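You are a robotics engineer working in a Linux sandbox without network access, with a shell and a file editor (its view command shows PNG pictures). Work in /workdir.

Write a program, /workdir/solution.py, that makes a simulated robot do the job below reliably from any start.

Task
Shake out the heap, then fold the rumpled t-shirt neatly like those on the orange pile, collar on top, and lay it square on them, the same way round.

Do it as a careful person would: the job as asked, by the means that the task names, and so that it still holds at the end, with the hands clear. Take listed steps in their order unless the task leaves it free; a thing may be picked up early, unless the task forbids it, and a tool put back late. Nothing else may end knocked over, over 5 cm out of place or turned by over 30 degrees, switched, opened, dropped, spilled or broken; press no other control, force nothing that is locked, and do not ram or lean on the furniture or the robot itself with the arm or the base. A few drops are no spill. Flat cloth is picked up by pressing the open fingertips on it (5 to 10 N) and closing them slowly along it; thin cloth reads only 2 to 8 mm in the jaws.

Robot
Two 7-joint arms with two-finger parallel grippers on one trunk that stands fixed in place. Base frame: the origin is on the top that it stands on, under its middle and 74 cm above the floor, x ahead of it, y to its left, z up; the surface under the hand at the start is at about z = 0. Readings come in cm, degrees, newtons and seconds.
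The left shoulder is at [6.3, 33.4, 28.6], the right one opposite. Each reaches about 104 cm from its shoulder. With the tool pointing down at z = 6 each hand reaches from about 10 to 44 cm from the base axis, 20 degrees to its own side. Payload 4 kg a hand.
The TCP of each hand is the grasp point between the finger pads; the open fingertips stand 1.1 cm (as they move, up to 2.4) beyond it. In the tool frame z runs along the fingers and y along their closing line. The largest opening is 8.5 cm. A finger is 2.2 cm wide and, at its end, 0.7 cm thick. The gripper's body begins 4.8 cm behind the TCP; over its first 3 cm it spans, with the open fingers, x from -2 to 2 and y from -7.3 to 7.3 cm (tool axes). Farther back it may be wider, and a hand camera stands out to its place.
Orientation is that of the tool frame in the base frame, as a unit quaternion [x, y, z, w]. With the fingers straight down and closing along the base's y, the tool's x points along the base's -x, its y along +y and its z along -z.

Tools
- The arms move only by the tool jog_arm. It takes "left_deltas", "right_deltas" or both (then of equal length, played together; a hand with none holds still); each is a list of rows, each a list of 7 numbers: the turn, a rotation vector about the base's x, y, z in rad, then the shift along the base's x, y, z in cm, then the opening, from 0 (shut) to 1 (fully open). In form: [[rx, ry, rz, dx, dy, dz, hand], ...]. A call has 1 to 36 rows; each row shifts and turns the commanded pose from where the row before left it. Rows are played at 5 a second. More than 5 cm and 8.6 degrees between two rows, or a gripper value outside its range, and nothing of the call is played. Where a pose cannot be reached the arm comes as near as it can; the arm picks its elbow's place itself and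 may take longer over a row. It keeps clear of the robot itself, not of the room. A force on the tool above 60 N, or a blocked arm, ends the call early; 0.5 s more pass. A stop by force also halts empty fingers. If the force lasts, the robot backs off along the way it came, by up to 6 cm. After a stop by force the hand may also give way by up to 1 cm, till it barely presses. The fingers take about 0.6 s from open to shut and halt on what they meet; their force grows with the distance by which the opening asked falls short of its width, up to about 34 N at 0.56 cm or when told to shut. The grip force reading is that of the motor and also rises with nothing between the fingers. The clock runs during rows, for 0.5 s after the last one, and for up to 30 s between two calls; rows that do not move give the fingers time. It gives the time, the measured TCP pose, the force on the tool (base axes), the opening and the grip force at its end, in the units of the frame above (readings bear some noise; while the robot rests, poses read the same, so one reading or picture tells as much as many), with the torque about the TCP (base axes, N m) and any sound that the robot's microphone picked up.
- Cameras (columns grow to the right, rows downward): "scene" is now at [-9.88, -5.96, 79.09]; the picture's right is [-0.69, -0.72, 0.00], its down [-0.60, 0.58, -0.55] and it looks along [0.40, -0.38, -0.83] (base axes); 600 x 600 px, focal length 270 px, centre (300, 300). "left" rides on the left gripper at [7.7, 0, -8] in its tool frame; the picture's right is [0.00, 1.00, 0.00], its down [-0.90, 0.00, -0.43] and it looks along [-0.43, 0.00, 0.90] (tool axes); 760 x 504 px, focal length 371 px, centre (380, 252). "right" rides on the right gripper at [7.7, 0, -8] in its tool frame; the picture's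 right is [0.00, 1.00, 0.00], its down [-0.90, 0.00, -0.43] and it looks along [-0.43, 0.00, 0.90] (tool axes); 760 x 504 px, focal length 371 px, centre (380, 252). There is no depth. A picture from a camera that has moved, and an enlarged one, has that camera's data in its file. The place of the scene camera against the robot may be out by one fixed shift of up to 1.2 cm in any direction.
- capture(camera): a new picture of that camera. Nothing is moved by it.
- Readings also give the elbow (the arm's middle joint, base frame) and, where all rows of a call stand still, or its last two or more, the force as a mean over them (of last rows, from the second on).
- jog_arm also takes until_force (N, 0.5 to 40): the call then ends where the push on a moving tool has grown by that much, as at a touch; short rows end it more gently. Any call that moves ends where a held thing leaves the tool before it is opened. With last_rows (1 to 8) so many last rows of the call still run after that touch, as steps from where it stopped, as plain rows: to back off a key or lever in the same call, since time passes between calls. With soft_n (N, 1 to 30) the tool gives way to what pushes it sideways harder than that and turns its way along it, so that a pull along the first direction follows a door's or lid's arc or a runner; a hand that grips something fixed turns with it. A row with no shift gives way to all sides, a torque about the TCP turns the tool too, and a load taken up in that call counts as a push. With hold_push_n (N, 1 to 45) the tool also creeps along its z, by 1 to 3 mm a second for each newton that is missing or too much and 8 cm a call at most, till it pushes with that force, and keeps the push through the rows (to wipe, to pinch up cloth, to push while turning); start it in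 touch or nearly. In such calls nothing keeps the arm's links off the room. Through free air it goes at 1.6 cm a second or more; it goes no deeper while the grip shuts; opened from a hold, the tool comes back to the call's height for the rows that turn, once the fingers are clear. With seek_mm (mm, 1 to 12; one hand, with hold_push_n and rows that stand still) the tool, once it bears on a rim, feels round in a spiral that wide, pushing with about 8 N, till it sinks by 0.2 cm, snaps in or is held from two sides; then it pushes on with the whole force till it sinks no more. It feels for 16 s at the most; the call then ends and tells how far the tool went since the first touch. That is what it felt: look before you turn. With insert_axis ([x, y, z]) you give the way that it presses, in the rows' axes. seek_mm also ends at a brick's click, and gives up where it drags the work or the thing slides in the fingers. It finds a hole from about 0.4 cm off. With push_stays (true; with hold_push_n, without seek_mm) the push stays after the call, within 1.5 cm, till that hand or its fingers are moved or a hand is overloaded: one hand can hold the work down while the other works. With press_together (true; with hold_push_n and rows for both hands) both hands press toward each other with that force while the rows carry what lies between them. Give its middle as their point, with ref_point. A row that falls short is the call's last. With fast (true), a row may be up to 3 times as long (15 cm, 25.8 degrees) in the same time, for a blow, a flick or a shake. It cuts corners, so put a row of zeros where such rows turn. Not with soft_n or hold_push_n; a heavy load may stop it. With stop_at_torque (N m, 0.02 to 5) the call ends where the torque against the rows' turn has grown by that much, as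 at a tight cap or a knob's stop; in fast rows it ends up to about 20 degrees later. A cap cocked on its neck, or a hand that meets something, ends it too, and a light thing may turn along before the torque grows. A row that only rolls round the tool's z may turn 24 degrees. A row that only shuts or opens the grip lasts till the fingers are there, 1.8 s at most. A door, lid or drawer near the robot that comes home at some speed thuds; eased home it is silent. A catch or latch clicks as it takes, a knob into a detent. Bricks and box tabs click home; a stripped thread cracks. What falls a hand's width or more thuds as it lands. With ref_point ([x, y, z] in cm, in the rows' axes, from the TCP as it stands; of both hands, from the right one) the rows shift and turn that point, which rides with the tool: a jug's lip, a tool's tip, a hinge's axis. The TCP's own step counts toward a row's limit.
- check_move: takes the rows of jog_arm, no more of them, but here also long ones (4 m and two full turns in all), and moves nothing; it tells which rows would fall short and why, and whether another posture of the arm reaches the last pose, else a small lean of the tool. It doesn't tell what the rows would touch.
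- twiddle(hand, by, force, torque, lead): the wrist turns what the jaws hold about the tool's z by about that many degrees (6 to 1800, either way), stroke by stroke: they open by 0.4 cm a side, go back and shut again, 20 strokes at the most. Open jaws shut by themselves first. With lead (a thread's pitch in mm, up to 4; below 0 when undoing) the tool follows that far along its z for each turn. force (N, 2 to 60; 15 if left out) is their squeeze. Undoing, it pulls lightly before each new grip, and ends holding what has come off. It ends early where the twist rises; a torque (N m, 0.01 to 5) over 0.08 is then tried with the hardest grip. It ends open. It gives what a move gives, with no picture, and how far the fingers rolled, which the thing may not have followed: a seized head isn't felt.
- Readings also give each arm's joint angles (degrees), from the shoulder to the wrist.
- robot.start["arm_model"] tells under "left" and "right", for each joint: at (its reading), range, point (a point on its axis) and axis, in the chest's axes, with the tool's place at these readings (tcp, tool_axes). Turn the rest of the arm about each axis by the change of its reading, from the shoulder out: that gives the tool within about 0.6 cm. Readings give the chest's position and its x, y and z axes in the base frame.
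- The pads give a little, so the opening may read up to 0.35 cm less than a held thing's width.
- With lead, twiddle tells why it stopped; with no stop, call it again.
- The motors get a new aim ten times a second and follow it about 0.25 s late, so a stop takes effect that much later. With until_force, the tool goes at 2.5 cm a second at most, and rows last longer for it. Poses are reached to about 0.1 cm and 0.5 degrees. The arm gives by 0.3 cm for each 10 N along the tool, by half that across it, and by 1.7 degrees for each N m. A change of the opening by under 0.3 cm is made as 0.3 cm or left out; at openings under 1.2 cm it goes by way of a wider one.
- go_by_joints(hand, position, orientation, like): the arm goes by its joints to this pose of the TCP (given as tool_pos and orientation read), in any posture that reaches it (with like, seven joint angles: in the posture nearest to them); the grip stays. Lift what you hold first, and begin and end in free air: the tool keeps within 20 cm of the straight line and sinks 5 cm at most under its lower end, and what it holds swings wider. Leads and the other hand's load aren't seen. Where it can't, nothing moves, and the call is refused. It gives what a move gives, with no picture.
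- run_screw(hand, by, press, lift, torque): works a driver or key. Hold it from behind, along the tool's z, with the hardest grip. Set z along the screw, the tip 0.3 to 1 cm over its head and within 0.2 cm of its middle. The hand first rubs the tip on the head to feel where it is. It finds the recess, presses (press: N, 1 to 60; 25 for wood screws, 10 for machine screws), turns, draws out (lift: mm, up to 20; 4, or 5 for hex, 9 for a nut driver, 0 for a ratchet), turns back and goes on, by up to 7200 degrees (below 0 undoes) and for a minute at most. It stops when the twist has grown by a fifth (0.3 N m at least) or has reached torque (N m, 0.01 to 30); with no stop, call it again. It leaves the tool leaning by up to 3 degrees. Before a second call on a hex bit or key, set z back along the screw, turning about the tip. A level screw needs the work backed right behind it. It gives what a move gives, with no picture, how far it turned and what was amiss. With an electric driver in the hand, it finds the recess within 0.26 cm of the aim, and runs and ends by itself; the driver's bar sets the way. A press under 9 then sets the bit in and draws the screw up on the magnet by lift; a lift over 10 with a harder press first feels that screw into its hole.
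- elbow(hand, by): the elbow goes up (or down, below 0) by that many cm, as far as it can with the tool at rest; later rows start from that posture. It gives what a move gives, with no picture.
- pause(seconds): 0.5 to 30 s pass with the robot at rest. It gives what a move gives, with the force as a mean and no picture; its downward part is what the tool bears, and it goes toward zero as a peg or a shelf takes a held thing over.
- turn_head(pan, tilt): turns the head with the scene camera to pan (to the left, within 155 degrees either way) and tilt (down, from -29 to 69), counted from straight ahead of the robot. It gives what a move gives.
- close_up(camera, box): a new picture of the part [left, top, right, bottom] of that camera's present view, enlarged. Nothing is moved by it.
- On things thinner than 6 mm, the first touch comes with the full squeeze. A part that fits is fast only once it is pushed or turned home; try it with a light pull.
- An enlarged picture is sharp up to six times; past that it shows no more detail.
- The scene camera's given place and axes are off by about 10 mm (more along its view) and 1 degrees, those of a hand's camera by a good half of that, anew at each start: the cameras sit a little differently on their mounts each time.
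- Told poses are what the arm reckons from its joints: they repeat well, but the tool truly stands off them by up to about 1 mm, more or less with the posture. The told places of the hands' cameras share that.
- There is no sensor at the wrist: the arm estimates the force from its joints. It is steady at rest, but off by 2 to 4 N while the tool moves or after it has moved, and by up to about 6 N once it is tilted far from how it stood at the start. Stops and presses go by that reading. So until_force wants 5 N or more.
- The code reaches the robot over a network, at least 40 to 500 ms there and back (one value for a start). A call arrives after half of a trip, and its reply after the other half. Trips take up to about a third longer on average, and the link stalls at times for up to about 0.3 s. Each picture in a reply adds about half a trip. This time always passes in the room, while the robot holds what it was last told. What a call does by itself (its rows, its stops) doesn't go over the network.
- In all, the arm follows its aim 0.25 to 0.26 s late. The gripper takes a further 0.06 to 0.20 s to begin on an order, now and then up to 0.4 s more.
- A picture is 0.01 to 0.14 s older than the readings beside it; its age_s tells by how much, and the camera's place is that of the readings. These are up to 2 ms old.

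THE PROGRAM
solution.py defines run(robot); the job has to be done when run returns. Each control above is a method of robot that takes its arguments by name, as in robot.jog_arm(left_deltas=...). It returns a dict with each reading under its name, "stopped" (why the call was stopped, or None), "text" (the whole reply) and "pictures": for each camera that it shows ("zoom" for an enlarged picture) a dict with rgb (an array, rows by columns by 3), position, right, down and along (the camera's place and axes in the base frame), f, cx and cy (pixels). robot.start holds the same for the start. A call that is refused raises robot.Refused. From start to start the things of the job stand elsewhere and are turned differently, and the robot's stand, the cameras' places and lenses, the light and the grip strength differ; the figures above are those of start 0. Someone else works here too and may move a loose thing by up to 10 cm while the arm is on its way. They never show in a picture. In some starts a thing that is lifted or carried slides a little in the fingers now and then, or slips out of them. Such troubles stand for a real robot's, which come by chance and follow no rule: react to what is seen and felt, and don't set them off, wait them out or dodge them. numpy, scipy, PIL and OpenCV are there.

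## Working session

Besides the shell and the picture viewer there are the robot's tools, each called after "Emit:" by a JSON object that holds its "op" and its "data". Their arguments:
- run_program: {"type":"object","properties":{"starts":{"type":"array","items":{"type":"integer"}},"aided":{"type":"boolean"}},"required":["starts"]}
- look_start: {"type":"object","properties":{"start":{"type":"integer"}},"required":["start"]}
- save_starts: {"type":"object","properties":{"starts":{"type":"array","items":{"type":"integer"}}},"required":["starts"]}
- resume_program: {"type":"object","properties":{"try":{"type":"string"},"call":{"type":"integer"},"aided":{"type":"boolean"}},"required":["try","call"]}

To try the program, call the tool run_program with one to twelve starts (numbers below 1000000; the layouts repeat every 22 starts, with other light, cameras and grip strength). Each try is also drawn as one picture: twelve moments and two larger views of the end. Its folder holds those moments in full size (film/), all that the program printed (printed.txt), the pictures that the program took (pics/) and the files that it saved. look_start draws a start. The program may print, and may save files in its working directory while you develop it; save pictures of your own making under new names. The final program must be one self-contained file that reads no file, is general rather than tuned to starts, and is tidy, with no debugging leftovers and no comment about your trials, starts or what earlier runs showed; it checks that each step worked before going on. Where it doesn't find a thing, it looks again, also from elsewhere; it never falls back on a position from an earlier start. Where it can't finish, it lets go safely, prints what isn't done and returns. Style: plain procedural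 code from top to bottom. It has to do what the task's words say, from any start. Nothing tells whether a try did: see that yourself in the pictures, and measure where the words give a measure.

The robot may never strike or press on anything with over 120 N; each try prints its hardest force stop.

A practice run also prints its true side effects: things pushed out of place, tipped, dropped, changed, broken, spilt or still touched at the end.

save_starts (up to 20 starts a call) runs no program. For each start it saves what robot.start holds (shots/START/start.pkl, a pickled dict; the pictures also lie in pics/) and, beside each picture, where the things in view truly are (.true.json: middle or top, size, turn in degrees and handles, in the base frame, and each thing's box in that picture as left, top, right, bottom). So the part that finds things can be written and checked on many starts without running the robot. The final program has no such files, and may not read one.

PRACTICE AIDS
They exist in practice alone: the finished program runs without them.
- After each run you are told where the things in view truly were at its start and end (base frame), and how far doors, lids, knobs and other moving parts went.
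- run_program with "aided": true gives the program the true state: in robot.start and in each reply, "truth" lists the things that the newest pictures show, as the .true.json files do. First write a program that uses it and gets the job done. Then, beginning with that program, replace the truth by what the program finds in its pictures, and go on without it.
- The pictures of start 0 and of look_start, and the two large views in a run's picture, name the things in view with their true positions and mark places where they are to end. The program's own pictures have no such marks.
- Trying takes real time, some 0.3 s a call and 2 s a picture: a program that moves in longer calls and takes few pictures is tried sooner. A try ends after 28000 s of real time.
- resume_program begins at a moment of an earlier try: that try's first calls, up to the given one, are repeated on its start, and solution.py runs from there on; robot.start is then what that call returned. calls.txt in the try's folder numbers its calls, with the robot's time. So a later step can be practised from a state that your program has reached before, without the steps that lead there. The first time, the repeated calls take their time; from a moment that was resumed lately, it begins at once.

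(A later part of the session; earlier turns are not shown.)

```bash
cd /workdir; cat src/60_table.py src/70_grips.py
```

```text
# ---------------------------------------------------------------- the pile and the free table

def common_view(pics, middle, size, z):
    """The plan view in which cloth is only what every picture that sees the place shows as cloth."""
    views = [plan_view(pic, middle, size, z) for pic in pics]
    seen = np.sum([view.seen for view in views], 0)
    cloth = np.sum([view.cloth for view in views], 0)
    back, end = wall_distances(views[0].xy)
    on_table = (back > 0) & (end > 0) & (back < TABLE_WIDTH + 5)
    return SimpleNamespace(xy=views[0].xy, seen=seen > 0, cloth=on_table & (cloth > 0.8 * seen))


def solid(mask):
    return np.any(blobs(mask) + [mask], 0)


def printed(view, blob):
    """The white print within a patch of cloth."""
    inner = cv2.erode(blob.astype(np.uint8), disc(1.0)) > 0
    return inner & view.seen & (redness(view.rgb) < 0.3) & (view.rgb.mean(2) > np.median(view.rgb[blob].mean(1)))


def box_of(view, blob):
    """The frame (x along the longer sides) and the size of the box round a patch, and how well it fills it."""
    blob = cv2.morphologyEx(blob.astype(np.uint8), cv2.MORPH_OPEN, disc(1.0)) > 0
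    middle, size, turn = cv2.minAreaRect(view.xy[blob].astype(np.float32))
    frame = np.array([*middle, turn + 90 * (size[1] > size[0])])
    return frame, np.array(sorted(size)[::-1]), blob.sum() * PIXEL ** 2 / np.prod(size)


def table_room(xy):
    """How far points are from the table's edges, from what stands on it and from what that hides of it."""
    xy, eye = np.asarray(xy)[..., :2], known.scene["position"]
    back, end = wall_distances(xy)
    rooms = [back, end, TABLE_WIDTH - back, known.room[2] + 32 - end, xy[..., 0] + 2, pile_distance(xy)]
    for post in [known.chest, *known.shoulder.values()]:
        shadow = (post[:2] - eye[:2]) * post[2] / (eye[2] - post[2])
        along = np.clip((xy - post[:2]) @ shadow / (shadow @ shadow), 0, 1)
        rooms.append(length(xy - post[:2] - along[..., None] * shadow) - 5.5)
    return np.minimum.reduce(rooms)


def map_reach():
    """For each hand, the most room that it can have with its fingertips at each point of a grid over the table."""
    grid = np.stack(np.meshgrid(np.arange(-20, 92, 4.0), np.arange(-88, 92, 4.0), np.arange(0, 80, 20.0),
                                indexing="ij"), -1)
    back, end = wall_distances(grid)
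    known.reach = {}
    for hand in HANDS:
        near = (np.minimum(back, end) > -3) & (back < TABLE_WIDTH + 15) & (length(grid - known.shoulder[hand]) < 95)
        points = grid[near]
        heading = angle(points - known.shoulder[hand])
        best = np.full(len(points), -6.0)
        for tilt, way in [(0, 0)] + [(t, w) for t in (25, 50, 75) for w in (0, -50, 50, -100, 100, 180)]:
            for roll in (0, -70, 70, -140, 140):
                rows = np.flatnonzero((best < 4 - 0.025 * tilt) & (tilt < 30 + 1.5 * points[:, 2]))
                poses = np.c_[points[rows], heading[rows] + roll, tilt * unit(heading[rows] + way), 0 * rows]
                poses[:, :3] = hand_point(poses)
                best[rows] = np.maximum(best[rows], np.minimum(clearance(hand, poses), 4.5) - 0.025 * tilt)
        known.reach[hand] = np.full(grid.shape[:3], -6.0)
        known.reach[hand][near] = best


def reach_cost(hand, points):
    cells = (np.asarray(points) - [-20, -88, 0]) / [4, 4, 20]
    return strain(map_coordinates(known.reach[hand], np.moveaxis(cells, -1, 0), order=1, mode="nearest") - 0.5)


def pair_cost(left, right):
    """The cost of the two hands running through these points: for their reach, and for coming near each other."""
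    part = np.array([1.0, 0.75, 0.5])[:, None]
    arms = [known.shoulder[h][:2] + part * (p[..., None, :2] - known.shoulder[h][:2]) for h, p in zip(HANDS, (left, right))]
    gap = length(arms[0][..., :, None, :] - arms[1][..., None, :, :]).min((-1, -2))
    crossing = 0.15 * np.maximum(20 - gap, 0) ** 2 + 0.2 * np.maximum(right[..., 1] - left[..., 1] + 2, 0) ** 2
    return (reach_cost("left", left).max(-1) + reach_cost("right", right).max(-1) + crossing.max(-1)
            + brushing_cost(left, right))


def covered(outline):
    """Points a few cm apart that cover the polygon."""
    outline = np.array(outline, float)
    rim = np.vstack([between([a, b], int(length(b - a) / 6) + 1) for a, b in zip(outline, np.roll(outline, -1, 0))])
    return np.vstack([rim] + [rim.mean(0) + part * (rim[::n] - rim.mean(0)) for part, n in ((0.7, 2), (0.35, 4))])


def crowding_cost(points, margin):
    """The cost of cloth lying at the points with less than the margin round it; most of all, on the pile."""
    room = table_room(points)
    return (0.25 * np.maximum(margin - room.min(-1), 0) ** 2 + np.maximum(-room, 0).sum(-1) - 0.05 * room.min(-1)
            + 2 * np.maximum(3 - pile_distance(points).min(-1), 0) ** 2)


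def best_frames(lying, reach, count=1, margin=3.0, apart=5.0):
    """(cost, frame) of the best places for a motion that leaves cloth within the outline; reach gives its own cost."""
    lying = np.asarray(lying, float)
    spots = np.stack(np.meshgrid(np.arange(-20, 90, 2.0), np.arange(-80, 80, 2.0)), -1).reshape(-1, 2)
    spots = spots[table_room(spots) > 4]
    frames = np.c_[np.repeat(spots, 36, 0), np.tile(np.arange(0, 360, 10), len(spots))]
    frames[:, :2] = placed(-lying.mean(0, keepdims=True), frames)[:, 0]
    room = table_room(placed(lying, frames)).min(1)
    frames = frames[room > min(room.max(), margin) - 9]
    cost = reach(frames)
    kept = np.argsort(cost + crowding_cost(placed(lying, frames), margin))[:4000]
    frames, cost = frames[kept], cost[kept] + crowding_cost(placed(covered(lying), frames[kept]), margin)
    middles, best = placed(lying.mean(0, keepdims=True), frames)[:, 0], []
    for _ in range(count):
        k = cost.argmin()
        best.append((cost[k], frames[k]))
        cost[length(middles - middles[k]) + abs(wrap(frames[:, 2] - frames[k, 2])) / 4 < apart] = np.inf
    return best


def resting_poses(hand, beside, spots=()):
    """Poses well clear of the other arm at the poses beside, which hide few of the spots."""
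    poses = np.array([[*at(known.shoulder[hand][:2] + out * unit(heading), z), heading + roll, *(tilt * unit(heading)),
                       PINCH_OPENING]
                      for out, z, tilt in ((30, 22, 0), (40, 22, 0), (34, 36, 0), (52, 45, 45), (24, 42, 0), (50, 72, 75))
                      for heading in range(-100, 101, 10) for roll in (-80, 0, 80)])
    room = np.min([clearance(hand, poses, other) for other in arm_shape(OTHER[hand], beside)[0]], 0)
    cost = strain(room - 1) + 0.15 * duration(np.stack([0 * poses + known.pose[hand], poses], 1))
    cost += 0.1 * np.maximum(20 - SIGNS[hand] * poses[:, 1], 0)
    if len(spots):
        balls = arm_shape(hand, poses)[0] - known.scene["position"]
        along = balls @ normed(spots - known.scene["position"]).T
        cost += 120 * (length(balls)[..., None] ** 2 - along ** 2 < (RADII[:, None] + 1) ** 2).any(1).mean(1)
    return best_poses(poses, cost)


def make_way(hand, path):
    """Take the other hand, if it is free, out of the way of this hand's path."""
    other, path = OTHER[hand], np.vstack([path[0], between(path, 2)])
    beside = clearance(hand, path, present_shape(other))
    if known.pose[other][6] and (beside < np.minimum(clearance(hand, path), 6)).any():
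        travel(*({other: pose} for pose in resting_poses(other, np.vstack([known.pose[hand], path]))))


def look_down(target, size, z, hands=HANDS, distance=42):
    """A plan view round the target from whichever of the free hands can look down on it best."""
    target = at(target, z)
    hand = min(hands, key=lambda h: reach_cost(h, target[None] + 30 * UP)[0] + 0.05 * length(target - known.pose[h][:3]))
    other, asides = OTHER[hand], [{}]
    if other in hands and length(known.pose[other][:2] - target[:2]) < 0.5 * size + 10:
        above = [[*at(target, 30), angle(target - known.shoulder[hand]), 0, 0, FULL_OPENING]]
        asides = [{other: pose} for pose in resting_poses(other, above)[:3]] + asides
    travel(*({**aside, hand: pose} for aside in asides for pose in viewing_poses(hand, target, distance, aside)[:5 - len(asides)]))
    return plan_view(take_picture(hand), target, size, z)


def stand_back(middle, radius):
    """Take both arms out of the scene camera's sight of the table round the middle."""
    spots = at(middle[:2] + covered(radius * unit(np.arange(0, 360, 45))), 0)
    spots = spots[table_room(spots) > 0]
    rights = resting_poses("right", [[36, 55, 22, 35, 0, 0, 0]], spots)
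    lefts = resting_poses("left", rights[0], spots)
    travel(*({"left": left, "right": right} for left, right in zip(lefts, rights)))


def watch(middle, size, z):
    """A plan view round the middle from the scene camera, with both arms out of its sight."""
    stand_back(middle, 0.4 * size)
    return plan_view(scene_picture(at(middle[:2] + 0.5 * size * unit(np.arange(0, 360, 30)), z)), middle, size, z)


def print_height(pics, middle):
    """The height at which the pictures agree best on what lies round the middle."""
    heights, agreement = np.arange(0.6, 10, 0.2), []
    for z in heights:
        views = [plan_view(pic, middle, 14, z) for pic in pics]
        greys = [redness(view.rgb).ravel() for view in views if view.seen.mean() > 0.9]
        agreement.append(np.corrcoef(greys).mean() if len(greys) > 1 else 0)
    return heights[np.argmax(agreement)]


def measured_pile(view, heap):
    """Note the pile's frame (x toward its collar), size and face from a plan view of its top. True if it is seen."""
    own = length(view.xy - view.xy.mean((0, 1))) < length(view.xy - heap) + 4
    found = blobs(cv2.morphologyEx(solid(view.cloth & own).astype(np.uint8), cv2.MORPH_OPEN, disc(3)), 250)
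    if not found or not printed(view, found[0]).any() or box_of(view, found[0])[2] < 0.85:
        return False
    known.pile, known.pile_size, _ = box_of(view, found[0])
    if within(view.xy[printed(view, found[0])], known.pile)[:, 0].mean() > 0:
        known.pile[2] += 180
    known.pile_face = face(view.pic, view.z, known.pile)
    log('! pile at',known.pile,known.pile_size,round(100*_),known.pile_top); dbg(view,'pile',found[0])
    return True


def face(pic, z, frame, size=18):
    """How orange the picture is on a square at the height z round the frame's origin, in the frame's axes."""
    pixels = project(pic, at(placed(square((0, 0), size), frame), z))
    return cv2.GaussianBlur(sample(redness(pic["rgb"]), pixels), (0, 0), 0.4 / PIXEL)


def find_face(pic, z, wanted, near):
    """(likeness, frame) of the place near the frame that looks most like the wanted face."""
    image, matches = face(pic, z, near, 64), []
    for turn in range(-30, 31):
        turned = sample(image, (placed(square((0, 0), 42), [0, 0, turn]) + 32) / PIXEL)
        _, likeness, _, cell = cv2.minMaxLoc(cv2.matchTemplate(turned, wanted, cv2.TM_CCOEFF_NORMED))
        frame = near + [0, 0, turn]
        matches.append((likeness, np.array([*placed([PIXEL * np.array(cell) - 12], frame)[0], frame[2]])))
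    return max(matches, key=lambda match: match[0])


def follow_pile(pic, least=0.0):
    """Note where the pile is now, if it has moved by at least so many cm. False if its top is not seen."""
    likeness, frame = find_face(pic, known.pile_top, known.pile_face, known.pile)
    moved = length((frame - known.pile) / [1, 1, 4])
    log('! pile' if moved>1.5 and likeness>0.75 or not least else 'pile',round(100*likeness),within(frame[:2],known.pile),frame[2]-known.pile[2])
    if likeness > 0.75 and moved >= least:
        known.pile = frame
        for places in (stacking_hand, first_fold_places, spread_places) if moved > 2.5 else ():
            places.cache_clear()
    return likeness > 0.75


def find_pile_and_heap(pics):
    """Tell the pile from the heap, measure the pile from above, and note the heap's middle. Looks about as needed."""
    for along in (20.0, 45.0, 70.0, 30.0):
        view = common_view(pics, (30, 0), 170, 3.0)
        cores = blobs(cv2.morphologyEx(solid(view.cloth).astype(np.uint8), cv2.MORPH_OPEN, disc(4)), 120)[:2]
        if len(cores) == 2:
            cores.sort(key=lambda blob: -box_of(view, blob)[2] * blob.sum() ** 0.25)
            middles = [view.xy[blob].mean(0) for blob in cores]
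            for pile, known.shirt in (middles, middles[::-1]):
                pics = [look_down(pile, 44, 4.0).pic] + pics
                known.pile_top = print_height(pics, pile)
                if measured_pile(plan_view(pics[0], pile, 44, known.pile_top), known.shirt):
                    return
        pics = [look_down(wall_foot(known.room, 0, along, -40.0), 60, 0, distance=50).pic] + pics
    raise Failed("the pile and the heap were not both found")

# ---------------------------------------------------------------- gripping and carrying cloth

INSET = 3.3  # cm from the cloth's edge to where the fingers meet in a pinch
CARRY = 6  # the number of points from a pinch to where the cloth hangs


def holds(hand):
    return known.pose[hand][6] == 0 and known.reading[hand + "_width"] > 0.1


def approach(paths, poses):
    """Bring the hands over the poses, with their elbows ready for the paths."""
    above = {}
    for hand, pose in poses.items():
        shifts = at(np.vstack([[0, 0], 4 * unit(np.arange(0, 360, 45))]), 8)
        options = changed(np.tile(pose, (len(shifts), 1)), shifts)
        beside = other_shape(hand, {**poses, **above}) if len(poses) == 2 else None
        above[hand] = options[np.argmin(strain(clearance(hand, options, beside)) + 0.3 * length(shifts[:, :2]))]
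        if len(poses) == 1:
            make_way(hand, np.vstack([above[hand], paths[hand]]))
    travel(above)
    ready_elbows(paths)


def release(hands, onward=(0, 0)):
    """Open the fingers, brush the held bit of cloth on by that much (for all hands or each), and take them out of it."""
    options = []
    for part, rise in ((1, 0.3), (1, 3), (0.5, 0.3), (0.5, 3), (0, 0.3), (0, 3)) if hands else ():
        paths = {}
        for hand, brush in zip(hands, np.broadcast_to(onward, (len(hands), 2))):
            _, across, along = tool_turn(known.pose[hand]).as_matrix()[0].T
            pose = changed(known.pose[hand], abs(across[2]) * PINCH_OPENING / 2 * UP, PINCH_OPENING)
            brushed = changed(pose, part * at(brush, 0))
            paths[hand] = [pose, pose, brushed, changed(brushed, 7 * normed(rise * UP - along))]
        rows = rows_through(from_here(paths))
        options.append((min(0.5, *(foreseen_room(h, joints_now(h), rows)[0][0, 1:].min() for h in hands)), paths))
        if options[-1][0] == 0.5:
            break
    if options:
        play(max(options, key=lambda option: option[0])[1], 3.5)


def pinch(paths, outward, thickness=0.1):
    """Press the open fingertips on the cloth at the start of the paths and close them slowly along it.

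    The inner finger stays where it is. The outer one, lower by the pressed cloth's thickness, sweeps the cloth in
    to it. If a hand comes up empty, all let go again.
    """
    tipped = np.r_[0, 0, 0, 0, -np.degrees(thickness / PINCH_OPENING) * unit(outward), 0]
    paths = {h: np.vstack([path[0] + tipped, path[1:]]) for h, path in paths.items()}
    for path in paths.values():
        path[0, :3] = hand_point(path[0])[0] + path[0, :3] - hand_point(path[0] - tipped)[0]
    poses = {h: opened(paths[h][0], outward)[0] for h in paths}
    approach(paths, poses)
    play({h: [changed(poses[h], (z + thickness) * UP) for z in (3.5, 0.5)] for h in paths})
    parts = np.r_[0, 0, 0, 0, np.linspace(0, 1, 8), 1, 1]
    play({h: [changed(known.pose[h], k * at(paths[h][0, :2] - poses[h][:2], 0), (1 - k) * PINCH_OPENING)
              for k in parts] for h in paths}, hold_push_n=8)
    log('PINCH',[known.reading[h+'_width'] for h in paths])
    if not all(holds(hand) and known.reading[hand + "_width"] < 2.2 for hand in paths):
        snap('missed',25)
        release(paths)
        raise Missed("the fingers did not shut on cloth")


def follow(paths, step=4.8, **options):
    """Play the paths of hands that hold cloth."""
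    done = play({h: changed(path, opening=0) for h, path in paths.items()}, step, **options)
    if not all(holds(hand) for hand in paths):
        raise Failed("the shirt slipped from the fingers")
    if not done and known.reading["stopped"]:
        raise Failed("a hand was held up with the shirt in it")


def settle(hands):
    follow({h: [known.pose[h]] * 4 for h in hands})


def shake(hands, times=1):
    """Shake the hanging shirt with quick strokes down and up."""
    follow({h: [changed(known.pose[h], -drop * UP) for drop in (11, 11, 0, 0) * times] for h in hands}, 14, fast=True)


def stretch(most):
    """Draw the hands apart, step by step, until the cloth between them is taut. Gives the span that it has then."""
    least_pull = 2.0
    while True:
        apart = fingertips("left") - fingertips("right")
        pull = np.subtract(known.reading["right_force"], known.reading["left_force"]) @ normed(apart) / 2
        log('  stretch',round(length(apart),1),round(pull,1))
        if pull > least_pull + 2.5:
            return length(apart) - 3
        least_pull = np.clip(pull, 0, least_pull)
        wider = {h: [changed(known.pose[h], 1.3 * sign * normed(apart))] * 2 for h, sign in SIGNS.items()}
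        wider = {h: path[:1] for h, path in wider.items() if path_clearance({h: path}) > 0}
        if length(apart) > most - 1.3 or not wider:
            return length(apart)
        follow(wider)
        if length(fingertips("left") - fingertips("right")) < length(apart) + 0.5:
            return length(apart)


def plan_carry(starts, ends, outward=None, slack=15, turn=None):
    """(cost, paths) to lift cloth at the starts, carry it to the first of the ends, and go on through the others."""
    here, there = np.array(list(starts.values())), np.array([ends[h][0] for h in starts])
    if turn is None:
        before, after = (wrap(angle(p["left"] - p["right"]) - 90) for p in (starts, {h: ends[h][0] for h in ends}))
        turn = after - before
    spin = Rotation.from_rotvec(np.radians(turn) * UP)
    parts, rises = np.array([0, 0, 0, 0.3, 0.65, 1]), np.array([0, 0.15, 0.55, 0.9, 1, 1])
    offsets = here - here.mean(0), spin.inv().apply(there - there.mean(0))
    points = np.array([here.mean(0) + k * (there - here).mean(0)
                       + Rotation.from_rotvec(np.radians(k[0] * turn) * UP).apply((1 - k) * offsets[0] + k * offsets[1])
                       for k in np.c_[parts, parts, rises]])
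    turns, bow = np.r_[parts, np.ones(len(next(iter(ends.values()))) - 1)] * turn, np.array([[0, 0, 0.3, 1, 1, 0]]).T
    return cheapest((plan_strokes({h: np.vstack([points[:, i] + bow * bulge, ends[h][1:]]) for i, h in enumerate(starts)},
                                  outward, slack, turns) for bulge in ([0, 0, 0], [7, 0, 0], [0, 0, -5], [14, 0, -3], [-7, 0, 0])), 45)


def carry(paths, step=4.8):
    """Lift the cloth along the first part of the paths. Gives the rest of them."""
    for start, end in ((1, 3), (3, CARRY)):
        follow({h: path[start:end] for h, path in paths.items()}, step)
        ready_elbows({h: path[end - 1:] for h, path in paths.items()})
    return {h: path[CARRY - 1:] for h, path in paths.items()}
```

```bash
cd /workdir; cat src/75_shirt.py src/80_opening.py
```

```text
# ---------------------------------------------------------------- the shirt's shape
# In the shirt's own frame the hem lies along x and the collar toward y.

HALF_OUTLINE = np.array([[17.7, 0], [17.6, 29.6], [21, 27.6], [27, 36.3], [17.3, 43.8], [6, 47.2], [0, 45.8]])
OUTLINE = np.vstack([HALF_OUTLINE, HALF_OUTLINE[-2::-1] * [-1, 1]])
SIDE_CORNERS = HALF_OUTLINE[[0, 3]]  # the hem's corner and the sleeve's tip
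SIDE_GRIPS = SIDE_CORNERS + [[-INSET, 2], [-INSET, 0]]
HALF_WIDTH, SHIRT_LENGTH = 10.6, 47.0  # with both sides folded
END_INSET = 2.4  # cm from the folded sides to where the hands hold an end
FOLD_INSET = 3.0  # and from the last fold


def area(mask):
    return mask.sum() * PIXEL ** 2


def signed_distance(mask):
    """How far (cm) each pixel lies outside the mask; below 0 inside."""
    return PIXEL * (distance_transform_edt(~mask) - distance_transform_edt(mask))


SHAPE = signed_distance(cv2.fillPoly(np.zeros((320, 320), np.uint8),
                                     [np.round((OUTLINE + [40, 16]) / PIXEL).astype(np.int32)], 1) > 0)


def off_shirt(points):
    """How far points of the shirt's frame lie outside its outline."""
    return map_coordinates(SHAPE, np.moveaxis((points + [40, 16]) / PIXEL, -1, 0)[::-1], order=1, mode="nearest")


def read(view, image, xy):
    """The values of an image of the plan view's size at the points."""
    return map_coordinates(image.astype(float), np.moveaxis((xy - view.xy[0, 0]) / PIXEL, -1, 0)[::-1], order=1, mode="nearest")


def shirt_view(view):
    """The plan view with the pile taken out of it, and with the shirt's patch and the seen part of its rim."""
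    eye = view.pic["position"]
    on_top = eye[:2] + (view.xy - eye[:2]) * (eye[2] - known.pile_top) / (eye[2] - view.z)
    view.seen &= np.minimum(pile_distance(view.xy), pile_distance(on_top)) > 1.2
    cloth = view.cloth & view.seen & (np.minimum(*wall_distances(view.xy)) > -8)
    view.shirt = [*blobs(cv2.morphologyEx(cloth.astype(np.uint8), cv2.MORPH_CLOSE, disc(0.8)), 60), cloth & False][0]
    view.bare = view.seen & ~view.shirt
    view.rim = view.xy[view.shirt & (signed_distance(view.bare) < 1.5 * PIXEL)]
    return view


def beyond_fold(points, fold):
    """How far points lie beyond a fold, which is [heading, distance from the shirt's middle]."""
    return (points - [0, 25]) @ unit(fold[0]) - fold[1]


def folded_over(points, fold):
    return points - 2 * np.maximum(beyond_fold(points, fold), 0)[..., None] * unit(fold[0])


def off_layers(points, fold):
    """How far points lie outside each of the two layers of the folded shirt."""
    beyond = beyond_fold(points, fold)
    return np.maximum([off_shirt(points), off_shirt(points - 2 * beyond[..., None] * unit(fold[0]))], beyond)


def radii(points, middle):
    """How far the points reach from the middle in each of 72 directions."""
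    out = np.zeros(72)
    np.maximum.at(out, np.round(angle(points - middle) / 5).astype(int) % 72, length(points - middle))
    return out


def fit_sheet(view):
    """(misfit in cm, frame, fold) of the once folded shirt that matches the patch best."""
    grid, edge = square((0, 25), 80, 1.0).reshape(-1, 2), between(np.vstack([OUTLINE, OUTLINE[:1]]), 6)
    middle = view.xy[view.shirt].mean(0)
    turned = np.array([np.roll(radii(view.xy[view.shirt], middle), -k) for k in range(72)])
    guesses = []
    for fold in [(heading, distance) for heading in range(0, 360, 10) for distance in range(0, 22, 3)]:
        body = grid[off_layers(grid, fold).min(0) < 0]
        errors = abs(turned - radii(body, body.mean(0))).mean(1)
        frame = np.array([*middle, 5.0 * errors.argmin()])
        guesses.append((errors.min(), *placed(-body.mean(0, keepdims=True), frame)[0], frame[2], *fold))
    to_bare, to_cloth, rim = signed_distance(view.bare), signed_distance(view.shirt), view.rim[::4]

    def misfit(x):
        model = placed(folded_over(edge, x[3:]), x[:3])
        uncovered = np.clip(read(view, to_cloth, model), 0, np.maximum(2 - 4 * read(view, to_bare, model), 0))
        return np.r_[off_layers(within(rim, x[:3]), x[3:]).min(0) / len(rim) ** 0.5, uncovered / len(edge) ** 0.5]

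    best = min((least_squares(misfit, guess[1:], loss="soft_l1", f_scale=0.1, x_scale=[1, 1, 2, 3, 1], max_nfev=20)
                for guess in sorted(guesses)[:14]), key=lambda fit: length(fit.fun))
    return length(best.fun), best.x[:3], best.x[3:]


def outermost(view, guess, way, radius):
    """The point of the shirt's rim near the guess that lies farthest that way; the guess itself where the rim is hidden."""
    near = view.rim[length(view.rim - guess) < radius]
    return near[np.argmax(near @ way)] if view.seen[length(view.xy - guess) < 2.5].all() and len(near) else guess


def side_grips(view, hem, sleeve, outward):
    """[(grips, outward heading)] for the side whose hem corner and sleeve tip lie about there; [] if they are not free."""
    along = normed(sleeve - hem)
    hem = outermost(view, outermost(view, hem, 0.6 * outward - along, 5) + 2 * along, outward, 1.2)
    edges = np.array([hem, outermost(view, sleeve, outward + 0.4 * along, 5)])
    free = pile_distance(edges).min() > 2 and view.shirt[length(view.xy - edges[1] + outward) < 2].any()
    return [(edges - INSET * outward, angle(outward))] if free else []


def fitted_sides(view):
    """The grips for each side whose hem corner and sleeve lie free, if the shirt lies flat or folded once."""
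    misfit, frame, fold = fit_sheet(view)
    log('sheet',round(misfit,2),fold,'area',area(view.shirt))
    dbg(view,'sheet',view.shirt,lines=[placed(folded_over(between(np.vstack([OUTLINE,OUTLINE[:1]]),10),fold),frame)])
    sides = []
    for side in (1, -1) if misfit < 1.25 else ():
        beyond = beyond_fold(SIDE_CORNERS * [side, 1], fold)
        layer = int(beyond.sum() > 0)
        corners, grips = (folded_over(points * [side, 1], fold) for points in (SIDE_CORNERS, SIDE_GRIPS))
        if ((abs(beyond) < 5) | ((off_layers(grips, fold)[1 - layer] > 1.5) & ((beyond > 0) == layer))).all():
            hem, sleeve = placed(corners, frame)
            sides += side_grips(view, hem, sleeve, unit(angle(sleeve - hem) + 90 * side * (2 * layer - 1)))
    return sides


def likely_side(view, ends):
    """The grips for the side from the tip of a spread shirt to the first of its held ends that is a side's length away."""
    tip = view.rim[np.argmax(abs((view.rim - ends[0]) @ unit(angle(ends[1] - ends[0]) + 90)))]
    for end, other in (ends, ends[::-1]):
        hem = outermost(view, end, normed(end - other), 7)
        outward = unit(angle(tip - hem) + 90)
        outward *= np.sign(outward @ (hem - other))
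        armpit = read(view, signed_distance(view.shirt), between([hem, tip], 20)[8:]).max()
        if 30 < length(tip - hem) < 45 and armpit > 1.2:
            return side_grips(view, hem, tip, outward)
    return []


def facing_side(hem, sleeve):
    """1 if the print faces to the right of the line from the hem's corner to the sleeve that the shirt hangs by, else -1."""
    along = normed(SIDE_GRIPS[1] - SIDE_GRIPS[0])
    chest = within(square((0, 33), 28), np.array([*SIDE_GRIPS[0], angle(along)]))
    points = hem + chest[..., :1] * normed(sleeve - hem) - chest[..., 1:] * UP
    view = view_of(scene_picture(points[::110, ::110].reshape(-1, 3)), points)
    closed = solid(cv2.morphologyEx(view.cloth.astype(np.uint8), cv2.MORPH_CLOSE, disc(0.8)) > 0)
    log('front: cloth',area(closed),'seen',area(view.seen),'print',area(printed(view,closed))); keep('front',view.rgb); _pickle.dump((view,hem,sleeve,DEV.shirt),open(f'front_{DEV.n:03d}.pkl','wb'))
    if area(closed) < 250:
        raise Failed("the shirt does not hang open")
    camera_on_right = unit(angle(sleeve - hem) - 90) @ (known.scene["position"] - hem)[:2] > 0
    return 1 if camera_on_right == (area(printed(view, closed)) > 4) else -1


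def crease_frame(view, frame, side):
    """The frame, moved and turned so that the shirt's straight edge lies at x = side * HALF_WIDTH; None if none is seen."""
    for band in (6, 3):
        rim = within(view.rim, frame) - [side * HALF_WIDTH, 0]
        rim = rim[(abs(rim[:, 0]) < band) & (abs(rim[:, 1] - 22.5) < 19)][::3]
        if len(rim) < 20 or np.ptp(rim[:, 1]) < 18:
            return None
        slope, offset = theilslopes(rim[:, 0], rim[:, 1], method="joint")[:2]
        frame = np.array([*placed([[offset, 0]], frame)[0], frame[2] - np.degrees(np.arctan(slope))])
    return frame


def reach_along(points, xs):
    """How far the points reach along y at each of the xs."""
    return np.array([points[abs(points[:, 0] - x) < 1.2, 1].max(initial=-99) for x in xs])


def from_hem(view, frame):
    """The frame, moved along its y to the shirt's hem, and the shirt's points in it."""
    points = within(view.xy[view.shirt], frame)
    hem = -np.median(reach_along(points * [1, -1], np.arange(-6, 7, 2)))
    return np.array([*placed([[0, hem]], frame)[0], frame[2]]), points - [0, hem]


def open_side(view, frame, side):
    """The frame of the once folded shirt, in it the grips of its open side, and whether it lies neatly and face down."""
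    log('FRAME z',frame)
    crease = crease_frame(view, frame, side)
    planned=frame
    frame, points = from_hem(view, frame if crease is None else crease)
    dbg(view,'z',view.shirt,lines=[placed(ONCE_FOLDED*[side,1],frame)])
    rim = within(view.rim, frame) * [-side, 1]
    corner = rim[np.argmax(rim @ [0.6, -0.8])]
    hem = rim[np.argmax(rim[:, 0] - 3 * abs(rim[:, 1] - corner[1] - 2))]
    sleeve = rim[np.argmax(rim @ [0.96, 0.28] - 3 * np.maximum(hem[1] + 24 - rim[:, 1], 0))]
    neat = (crease is not None and 13.5 < hem[0] < 21.5 and abs(hem[1] - 2) < 4 and 24.3 < sleeve[0] < 30.5
            and reach_along(points, (-7, -4, 4, 7)).min() > 43 and area(printed(view, view.shirt)) < 4)
    log('! open',crease is not None,within(frame[:2],planned),wrap(frame[2]-planned[2]).round(),hem,sleeve,reach_along(points, (-7, -4, 4, 7)).min(),area(printed(view, view.shirt)),neat)
    return frame, (np.array([hem, sleeve]) - [INSET, 0]) * [-side, 1], neat


def measure_strip(view, frame):
    """The frame of the shirt with both sides folded (its hem at y = 0), its length, and the grips at its shoulders."""
    log('FRAME strip',frame); dbg(view,'strip',view.shirt,lines=[placed(STRIP,frame)])
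    edges = [crease_frame(view, frame, side) for side in (1, -1)]
    if any(edge is None for edge in edges):
        raise Untidy("the folded sides are not straight")
    ends = np.array([placed([[side * HALF_WIDTH, 0], [side * HALF_WIDTH, 45]], edge) for side, edge in zip((1, -1), edges)])
    frame, points = from_hem(view, np.array([*ends[:, 0].mean(0), angle(ends[:, 1].mean(0) - ends[:, 0].mean(0)) - 90]))
    xs = (length(ends[0, 1] - ends[1, 1]) / 2 - END_INSET) * np.array([1, -1])
    width, size, shoulders = np.ptp(points[:, 0]), points[:, 1].max(), reach_along(points, xs)
    log('! strip',length(ends[0]-ends[1]),'wide',round(width,1),'len',round(size,1),'shoulders',shoulders)
    if abs(width - 2 * HALF_WIDTH) > 3 or abs(size - SHIRT_LENGTH) > 3 or size - shoulders.min() > 4.5:
        raise Untidy("the sides are not folded neatly")
    return frame, size, np.c_[xs, shoulders - INSET]


def measure_packet(view, frame):
    """The frame of the wholly folded shirt, which like the pile's has x toward the collar, its length and its fold's grips."""
    log('FRAME packet',frame); dbg(view,'packet',view.shirt)
    if area(view.shirt) < 300:
        raise Untidy("the folded shirt was not seen")
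    box, _, fill = box_of(view, view.shirt)
    box[2] = frame[2] + wrap(4 * (box[2] - frame[2])) / 4
    points = within(view.xy[view.shirt], box)
    size, (likeness, front) = np.ptp(points, axis=0), find_face(view.pic, view.z, known.pile_face, box)
    log('! packet',size,round(100*fill),round(100*likeness),within(front[:2],box),front[2]-box[2])
    if (abs(size - known.pile_size - 0.8) > 2.6).any() or fill < 0.84 or likeness < 0.6 or abs(within(front, box)[1]) > 2.8:
        raise Untidy("the shirt is not folded like those on the pile")
    ys = (size[1] / 2 - END_INSET) * np.array([1, -1])
    return box, size[0], np.c_[FOLD_INSET - reach_along(points[:, ::-1] * [1, -1], ys), ys]


# ---------------------------------------------------------------- shaking the shirt out
# Spread between a corner of its hem (at +x) and the far sleeve, the shirt lies as a sheet that is folded once.

SHEET = np.array([[29, -1], [15, 21], [19, 27], [10, 33], [-14, 24], [-23, 13], [-28, -1]])
SHEET_TIP = SHEET[3]
SHEET_GRIPS = np.array([[24.5, 0], [8, 29]])  # at the hem's corner and the sleeve of its free side


def find_shirt():
    """A plan view of the shirt on the table, looking first where it was last put."""
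    size = 84
    for look in (watch, watch, watch, look_down, watch):
        view = look(known.shirt, size, 0.5)
        follow_pile(view.pic, 2.5)
        view = shirt_view(view)
        expected, known.shirt = known.shirt, view.xy[view.shirt].mean(0) if view.shirt.any() else known.shirt
        if view.shirt.any() and size == 84 and length(known.shirt - expected) < 14:
            dbg(view,'shirt',view.shirt); log('shirt area',area(view.shirt))
            return view
        size = 84 if view.shirt.any() else 170
    known.shirt, known.held = known.pile[:2], None
    raise Untidy("the shirt was not seen on the table")


def take_heap(heap, floor):
    """Take the top of the heap in the hand that reaches it best, deeper each time that the fingers shut on nothing."""
    hand = min(HANDS, key=lambda h: reach_cost(h, at([heap] * 2, [5, 40])).sum() + 0.02 * length(heap - known.shoulder[h][:2]))
    path = plan_strokes({hand: at([heap] * 3, [floor, 20, 40])}, 0, 90)[1][hand]
    pose = changed(path[0], opening=4.5)
    approach({hand: changed(path, 5 * UP)}, {hand: changed(pose, (9 - floor) * UP)})
    for z in () if floor else (6.5, 3):
        play({hand: [changed(pose, z * UP), changed(pose, z * UP, 0)]})
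        if holds(hand):
            return hand
    pinch({hand: path}, pose[3] + 90)
    return hand


def take_corner(hand, view, corner):
    """Pinch a corner of the shirt."""
    points = view.xy[view.shirt]
    outward = normed(corner - points[length(points - corner) < 5].mean(0))
    pinch(plan_strokes({hand: at([corner - INSET * outward] * 3, [0, 15, 30])}, angle(outward), 30)[1], angle(outward))


def take_far_corner(view, best_hand):
    """Pinch a corner that stands out, far from where the shirt was last held; best_hand does if it can. Gives the hand."""
    middle, rim = view.xy[view.shirt].mean(0), view.rim
    corners = rim[np.unique(np.argmax(rim @ unit(np.arange(0, 360, 15)).T, 0))]
    grips = at(corners - INSET * normed(corners - middle), 0)
    bluntness = np.array([area(view.shirt & (length(view.xy - corner) < 8)) for corner in corners])
    costs = 0.2 * bluntness - length(corners[:, None] - known.held).min(1) + np.random.default_rng().normal(0, 1, len(corners))
    hand, corner = np.unravel_index(np.argmin([costs + 0.5 * reach_cost(h, grips) + 8 * (h != best_hand) for h in HANDS]),
                                    (2, len(corners)))
    dbg(view,'apex',view.shirt,[corners[corner],*known.held])
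    take_corner(HANDS[hand], view, corners[corner])
    return HANDS[hand]


def trail(hand, high, low, tail):
    """Lift the shirt high and shake it, then draw it down and along so that its lowest tip lies on the table."""
    run, now, other = high - low, fingertips(hand), OTHER[hand]
    own = np.array([[0, 0, high], [run / 2, 0, (high + low) / 2], [run, 0, low]])

    def reach(frames):
        points = {hand: placed(own, frames), other: placed([[run - tail, 0, 0]] * 3, frames)}
        return (pair_cost(*(points[h][:, 2:] for h in HANDS)) + reach_cost(hand, points[hand]).max(1)
                + 0.02 * length(frames[:, :2] - now[:2]))

    frame = best_frames([[-3, -5], [run + 4, -8], [run + 4, 8], [-3, 5]], reach)[0][1]
    own, known.shirt = placed(own, frame), placed([[run / 2, 0]], frame)[0]
    log('trail frame',frame)
    points = np.vstack([between([now, at(now + 0.3 * (own[0] - now), max(now[2], 0.6 * high)), own[0]], 2), own[1:]])
    path = plan_strokes({hand: np.vstack([now, points])}, slack=120)[1][hand]
    make_way(hand, path)
    follow({hand: path[1:2]})
    ready_elbows({hand: path[2:]})
    follow({hand: path[2:5]})
    shake([hand])
    follow({hand: path[5:]})
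    return placed([[run - tail, 0]], frame)[0]


def take_tip(hand, tip):
    """Pinch the tip of the tail that trails from the other hand, looking for it anew if that fails."""
    holder = fingertips(OTHER[hand])[:2]
    for tries_left in (2, 1, 0):
        view = shirt_view(look_down(tip, 70, 0.5, [hand], 46 - 4 * tries_left))
        if view.shirt.any():
            points = view.xy[view.shirt]
            tip = points[np.argmax(points @ normed(tip - holder))]
            dbg(view,'tip',view.shirt,[tip,holder]); log('tip',tip)
            try:
                return take_corner(hand, view, tip)
            except Missed:
                pass
    raise Failed("the shirt's tip was not caught")


def by_hand(pair, first_hand):
    return dict(zip((first_hand, OTHER[first_hand]), pair))


def in_hands(pair, first_hand, frames):
    """Each hand's path of the pair, placed in the frames."""
    return by_hand([placed(points, frames) for points in pair], first_hand)


def rough_cost(pair, first_hand, frames):
    return pair_cost(**in_hands(pair, first_hand, frames))


def spread_points(span, swing, drop=35):
    """The hem's and the sleeve's paths that lay down the hanging sheet, which at first is swung round its lowest tip."""
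    y, z = np.array([(drop + 2.5, drop + 4), (drop + 2, drop - 1), (drop / 2 + 2, drop / 2 + 2.5), (1.5, 6), (0, 1)]).T
    tips, along = np.c_[0 * y + SHEET_TIP[0], y], unit(swing * y / y[0])
    return np.array([at(tips + (end - SHEET_TIP[0]) * along, z) for end in (span / 2, -span / 2)])


@remembered
def spread_places():
    """(cost, frame, mirror, swing, hem's hand) of the best places for spreading the shirt and taking its free side."""
    places = []
    for side, hand, swing in product((1, -1), HANDS, (0, 22)):
        mirror = np.array([SIGNS[hand], side, 1])
        laying, grips = spread_points(53, swing)[:, [4, 2, 0]] * mirror, SHEET_GRIPS * mirror[:2]
        taking = joined(at(grips, 0), at(grips, 15))

        def taking_costs(frames):
            return [rough_cost(taking, h, frames) + hold_cost(h) for h in HANDS]

        def reach(frames):
            tips = placed(SHEET_TIP * [[1, side], [-1, side]], frames)
            cramped = np.maximum(7 - pile_distance(tips), 0) ** 2 @ [1, 0.15][::SIGNS[hand]]
            return rough_cost(laying, hand, frames) + np.minimum(*taking_costs(frames)) + cramped + 0.2 * swing

        for cost, frame in best_frames(SHEET * mirror[:2], reach, 3):
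            taker, outward = HANDS[np.argmin(taking_costs(frame))], angle(mirror[:2] * [31, 18])
            cost += pinch_cost(taking, taker, frame, outward, 30) - rough_cost(taking, taker, frame)
            cost += pinch_cost(laying, hand, frame, 90 - 90 * SIGNS[hand], 90) - rough_cost(laying, hand, frame)
            places.append((cost, frame, mirror, swing, hand))
    places = sorted(places, key=lambda place: place[0])
    log('places spread',[(round(c),f.round().tolist(),m[1],s,h) for c,f,m,s,h in places[:5]])
    return places[:4]


def spread(tip_hand):
    """Stretch the shirt between the two hands, shake it out and lay it down. Its lowest tip is mostly a hem's corner."""
    starts = {h: fingertips(h) for h in HANDS}

    def plans():
        for rough, frame, mirror, swing, hand in spread_places():
            points = np.hstack([spread_points(39, swing)[:, :1], spread_points(53, swing)]) * mirror
            cost, paths = plan_carry(starts, in_hands(points, hand, frame), slack=90)
            log('spread',rough,frame,mirror,cost,swing,hand,tip_hand)
            yield rough + 0.5 * cost + 25 * (hand != tip_hand), paths, placed(mirror[None, :2] * [0, 15], frame)[0]

    _, paths, known.shirt = cheapest(plans(), spread_places()[0][0] + 25)
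    ready_elbows(paths)
    paths = carry(paths)
    apart = paths["left"][1:, :3] - paths["right"][1:, :3]
    wider = normed(at(apart, 0)) * (stretch(58) - 53) / 2
    paths = {h: changed(paths[h][1:], sign * wider) for h, sign in SIGNS.items()}
    follow({h: [path[0]] * 2 for h, path in paths.items()})
    shake(HANDS, 2)
    snap('hang')
    follow({h: path[1:] for h, path in paths.items()}, 4.0)
    known.held, known.fold = np.array([fingertips(h)[:2] for h in (tip_hand, OTHER[tip_hand])]), None
    release(HANDS, 3 * normed(apart[-1, :2]) * [[1], [-1]])


def shake_out(hand):
    """With the shirt in one hand: find its lowest corner for the other hand, and spread it between them."""
    take_tip(OTHER[hand], trail(hand, 60, 26, 31))
    spread(OTHER[hand])


def lay_down(hand, high):
    """Shake what the hand holds and lay it on the free table at length."""
    trail(hand, high, 4, 0)
    known.held, known.fold = fingertips(hand)[None, :2], None
    release([hand])


def loosen():
    """Pick up the heap, or the shirt from where it was put on the pile, shake it and lay it down."""
    on_pile = pile_distance(known.shirt) < -5
    if on_pile:
        known.held = known.shirt[None]
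    else:
        find_shirt()
    lay_down(take_heap(known.shirt, known.pile_top * on_pile), 42)


def let_go():
    """Let down what the hands hold, on the free table, and open them."""
    holding = [h for h in HANDS if holds(h) and fingertips(h)[2] > 9][:1]
    try:
        release([h for h in HANDS if not known.pose[h][6] and h not in holding])
        for hand in holding:
            lay_down(hand, max(fingertips(hand)[2], 36))
    except Failed as why:
        print(f"Letting go where the hands are: {why}.")
    release([h for h in HANDS if not known.pose[h][6]])
```

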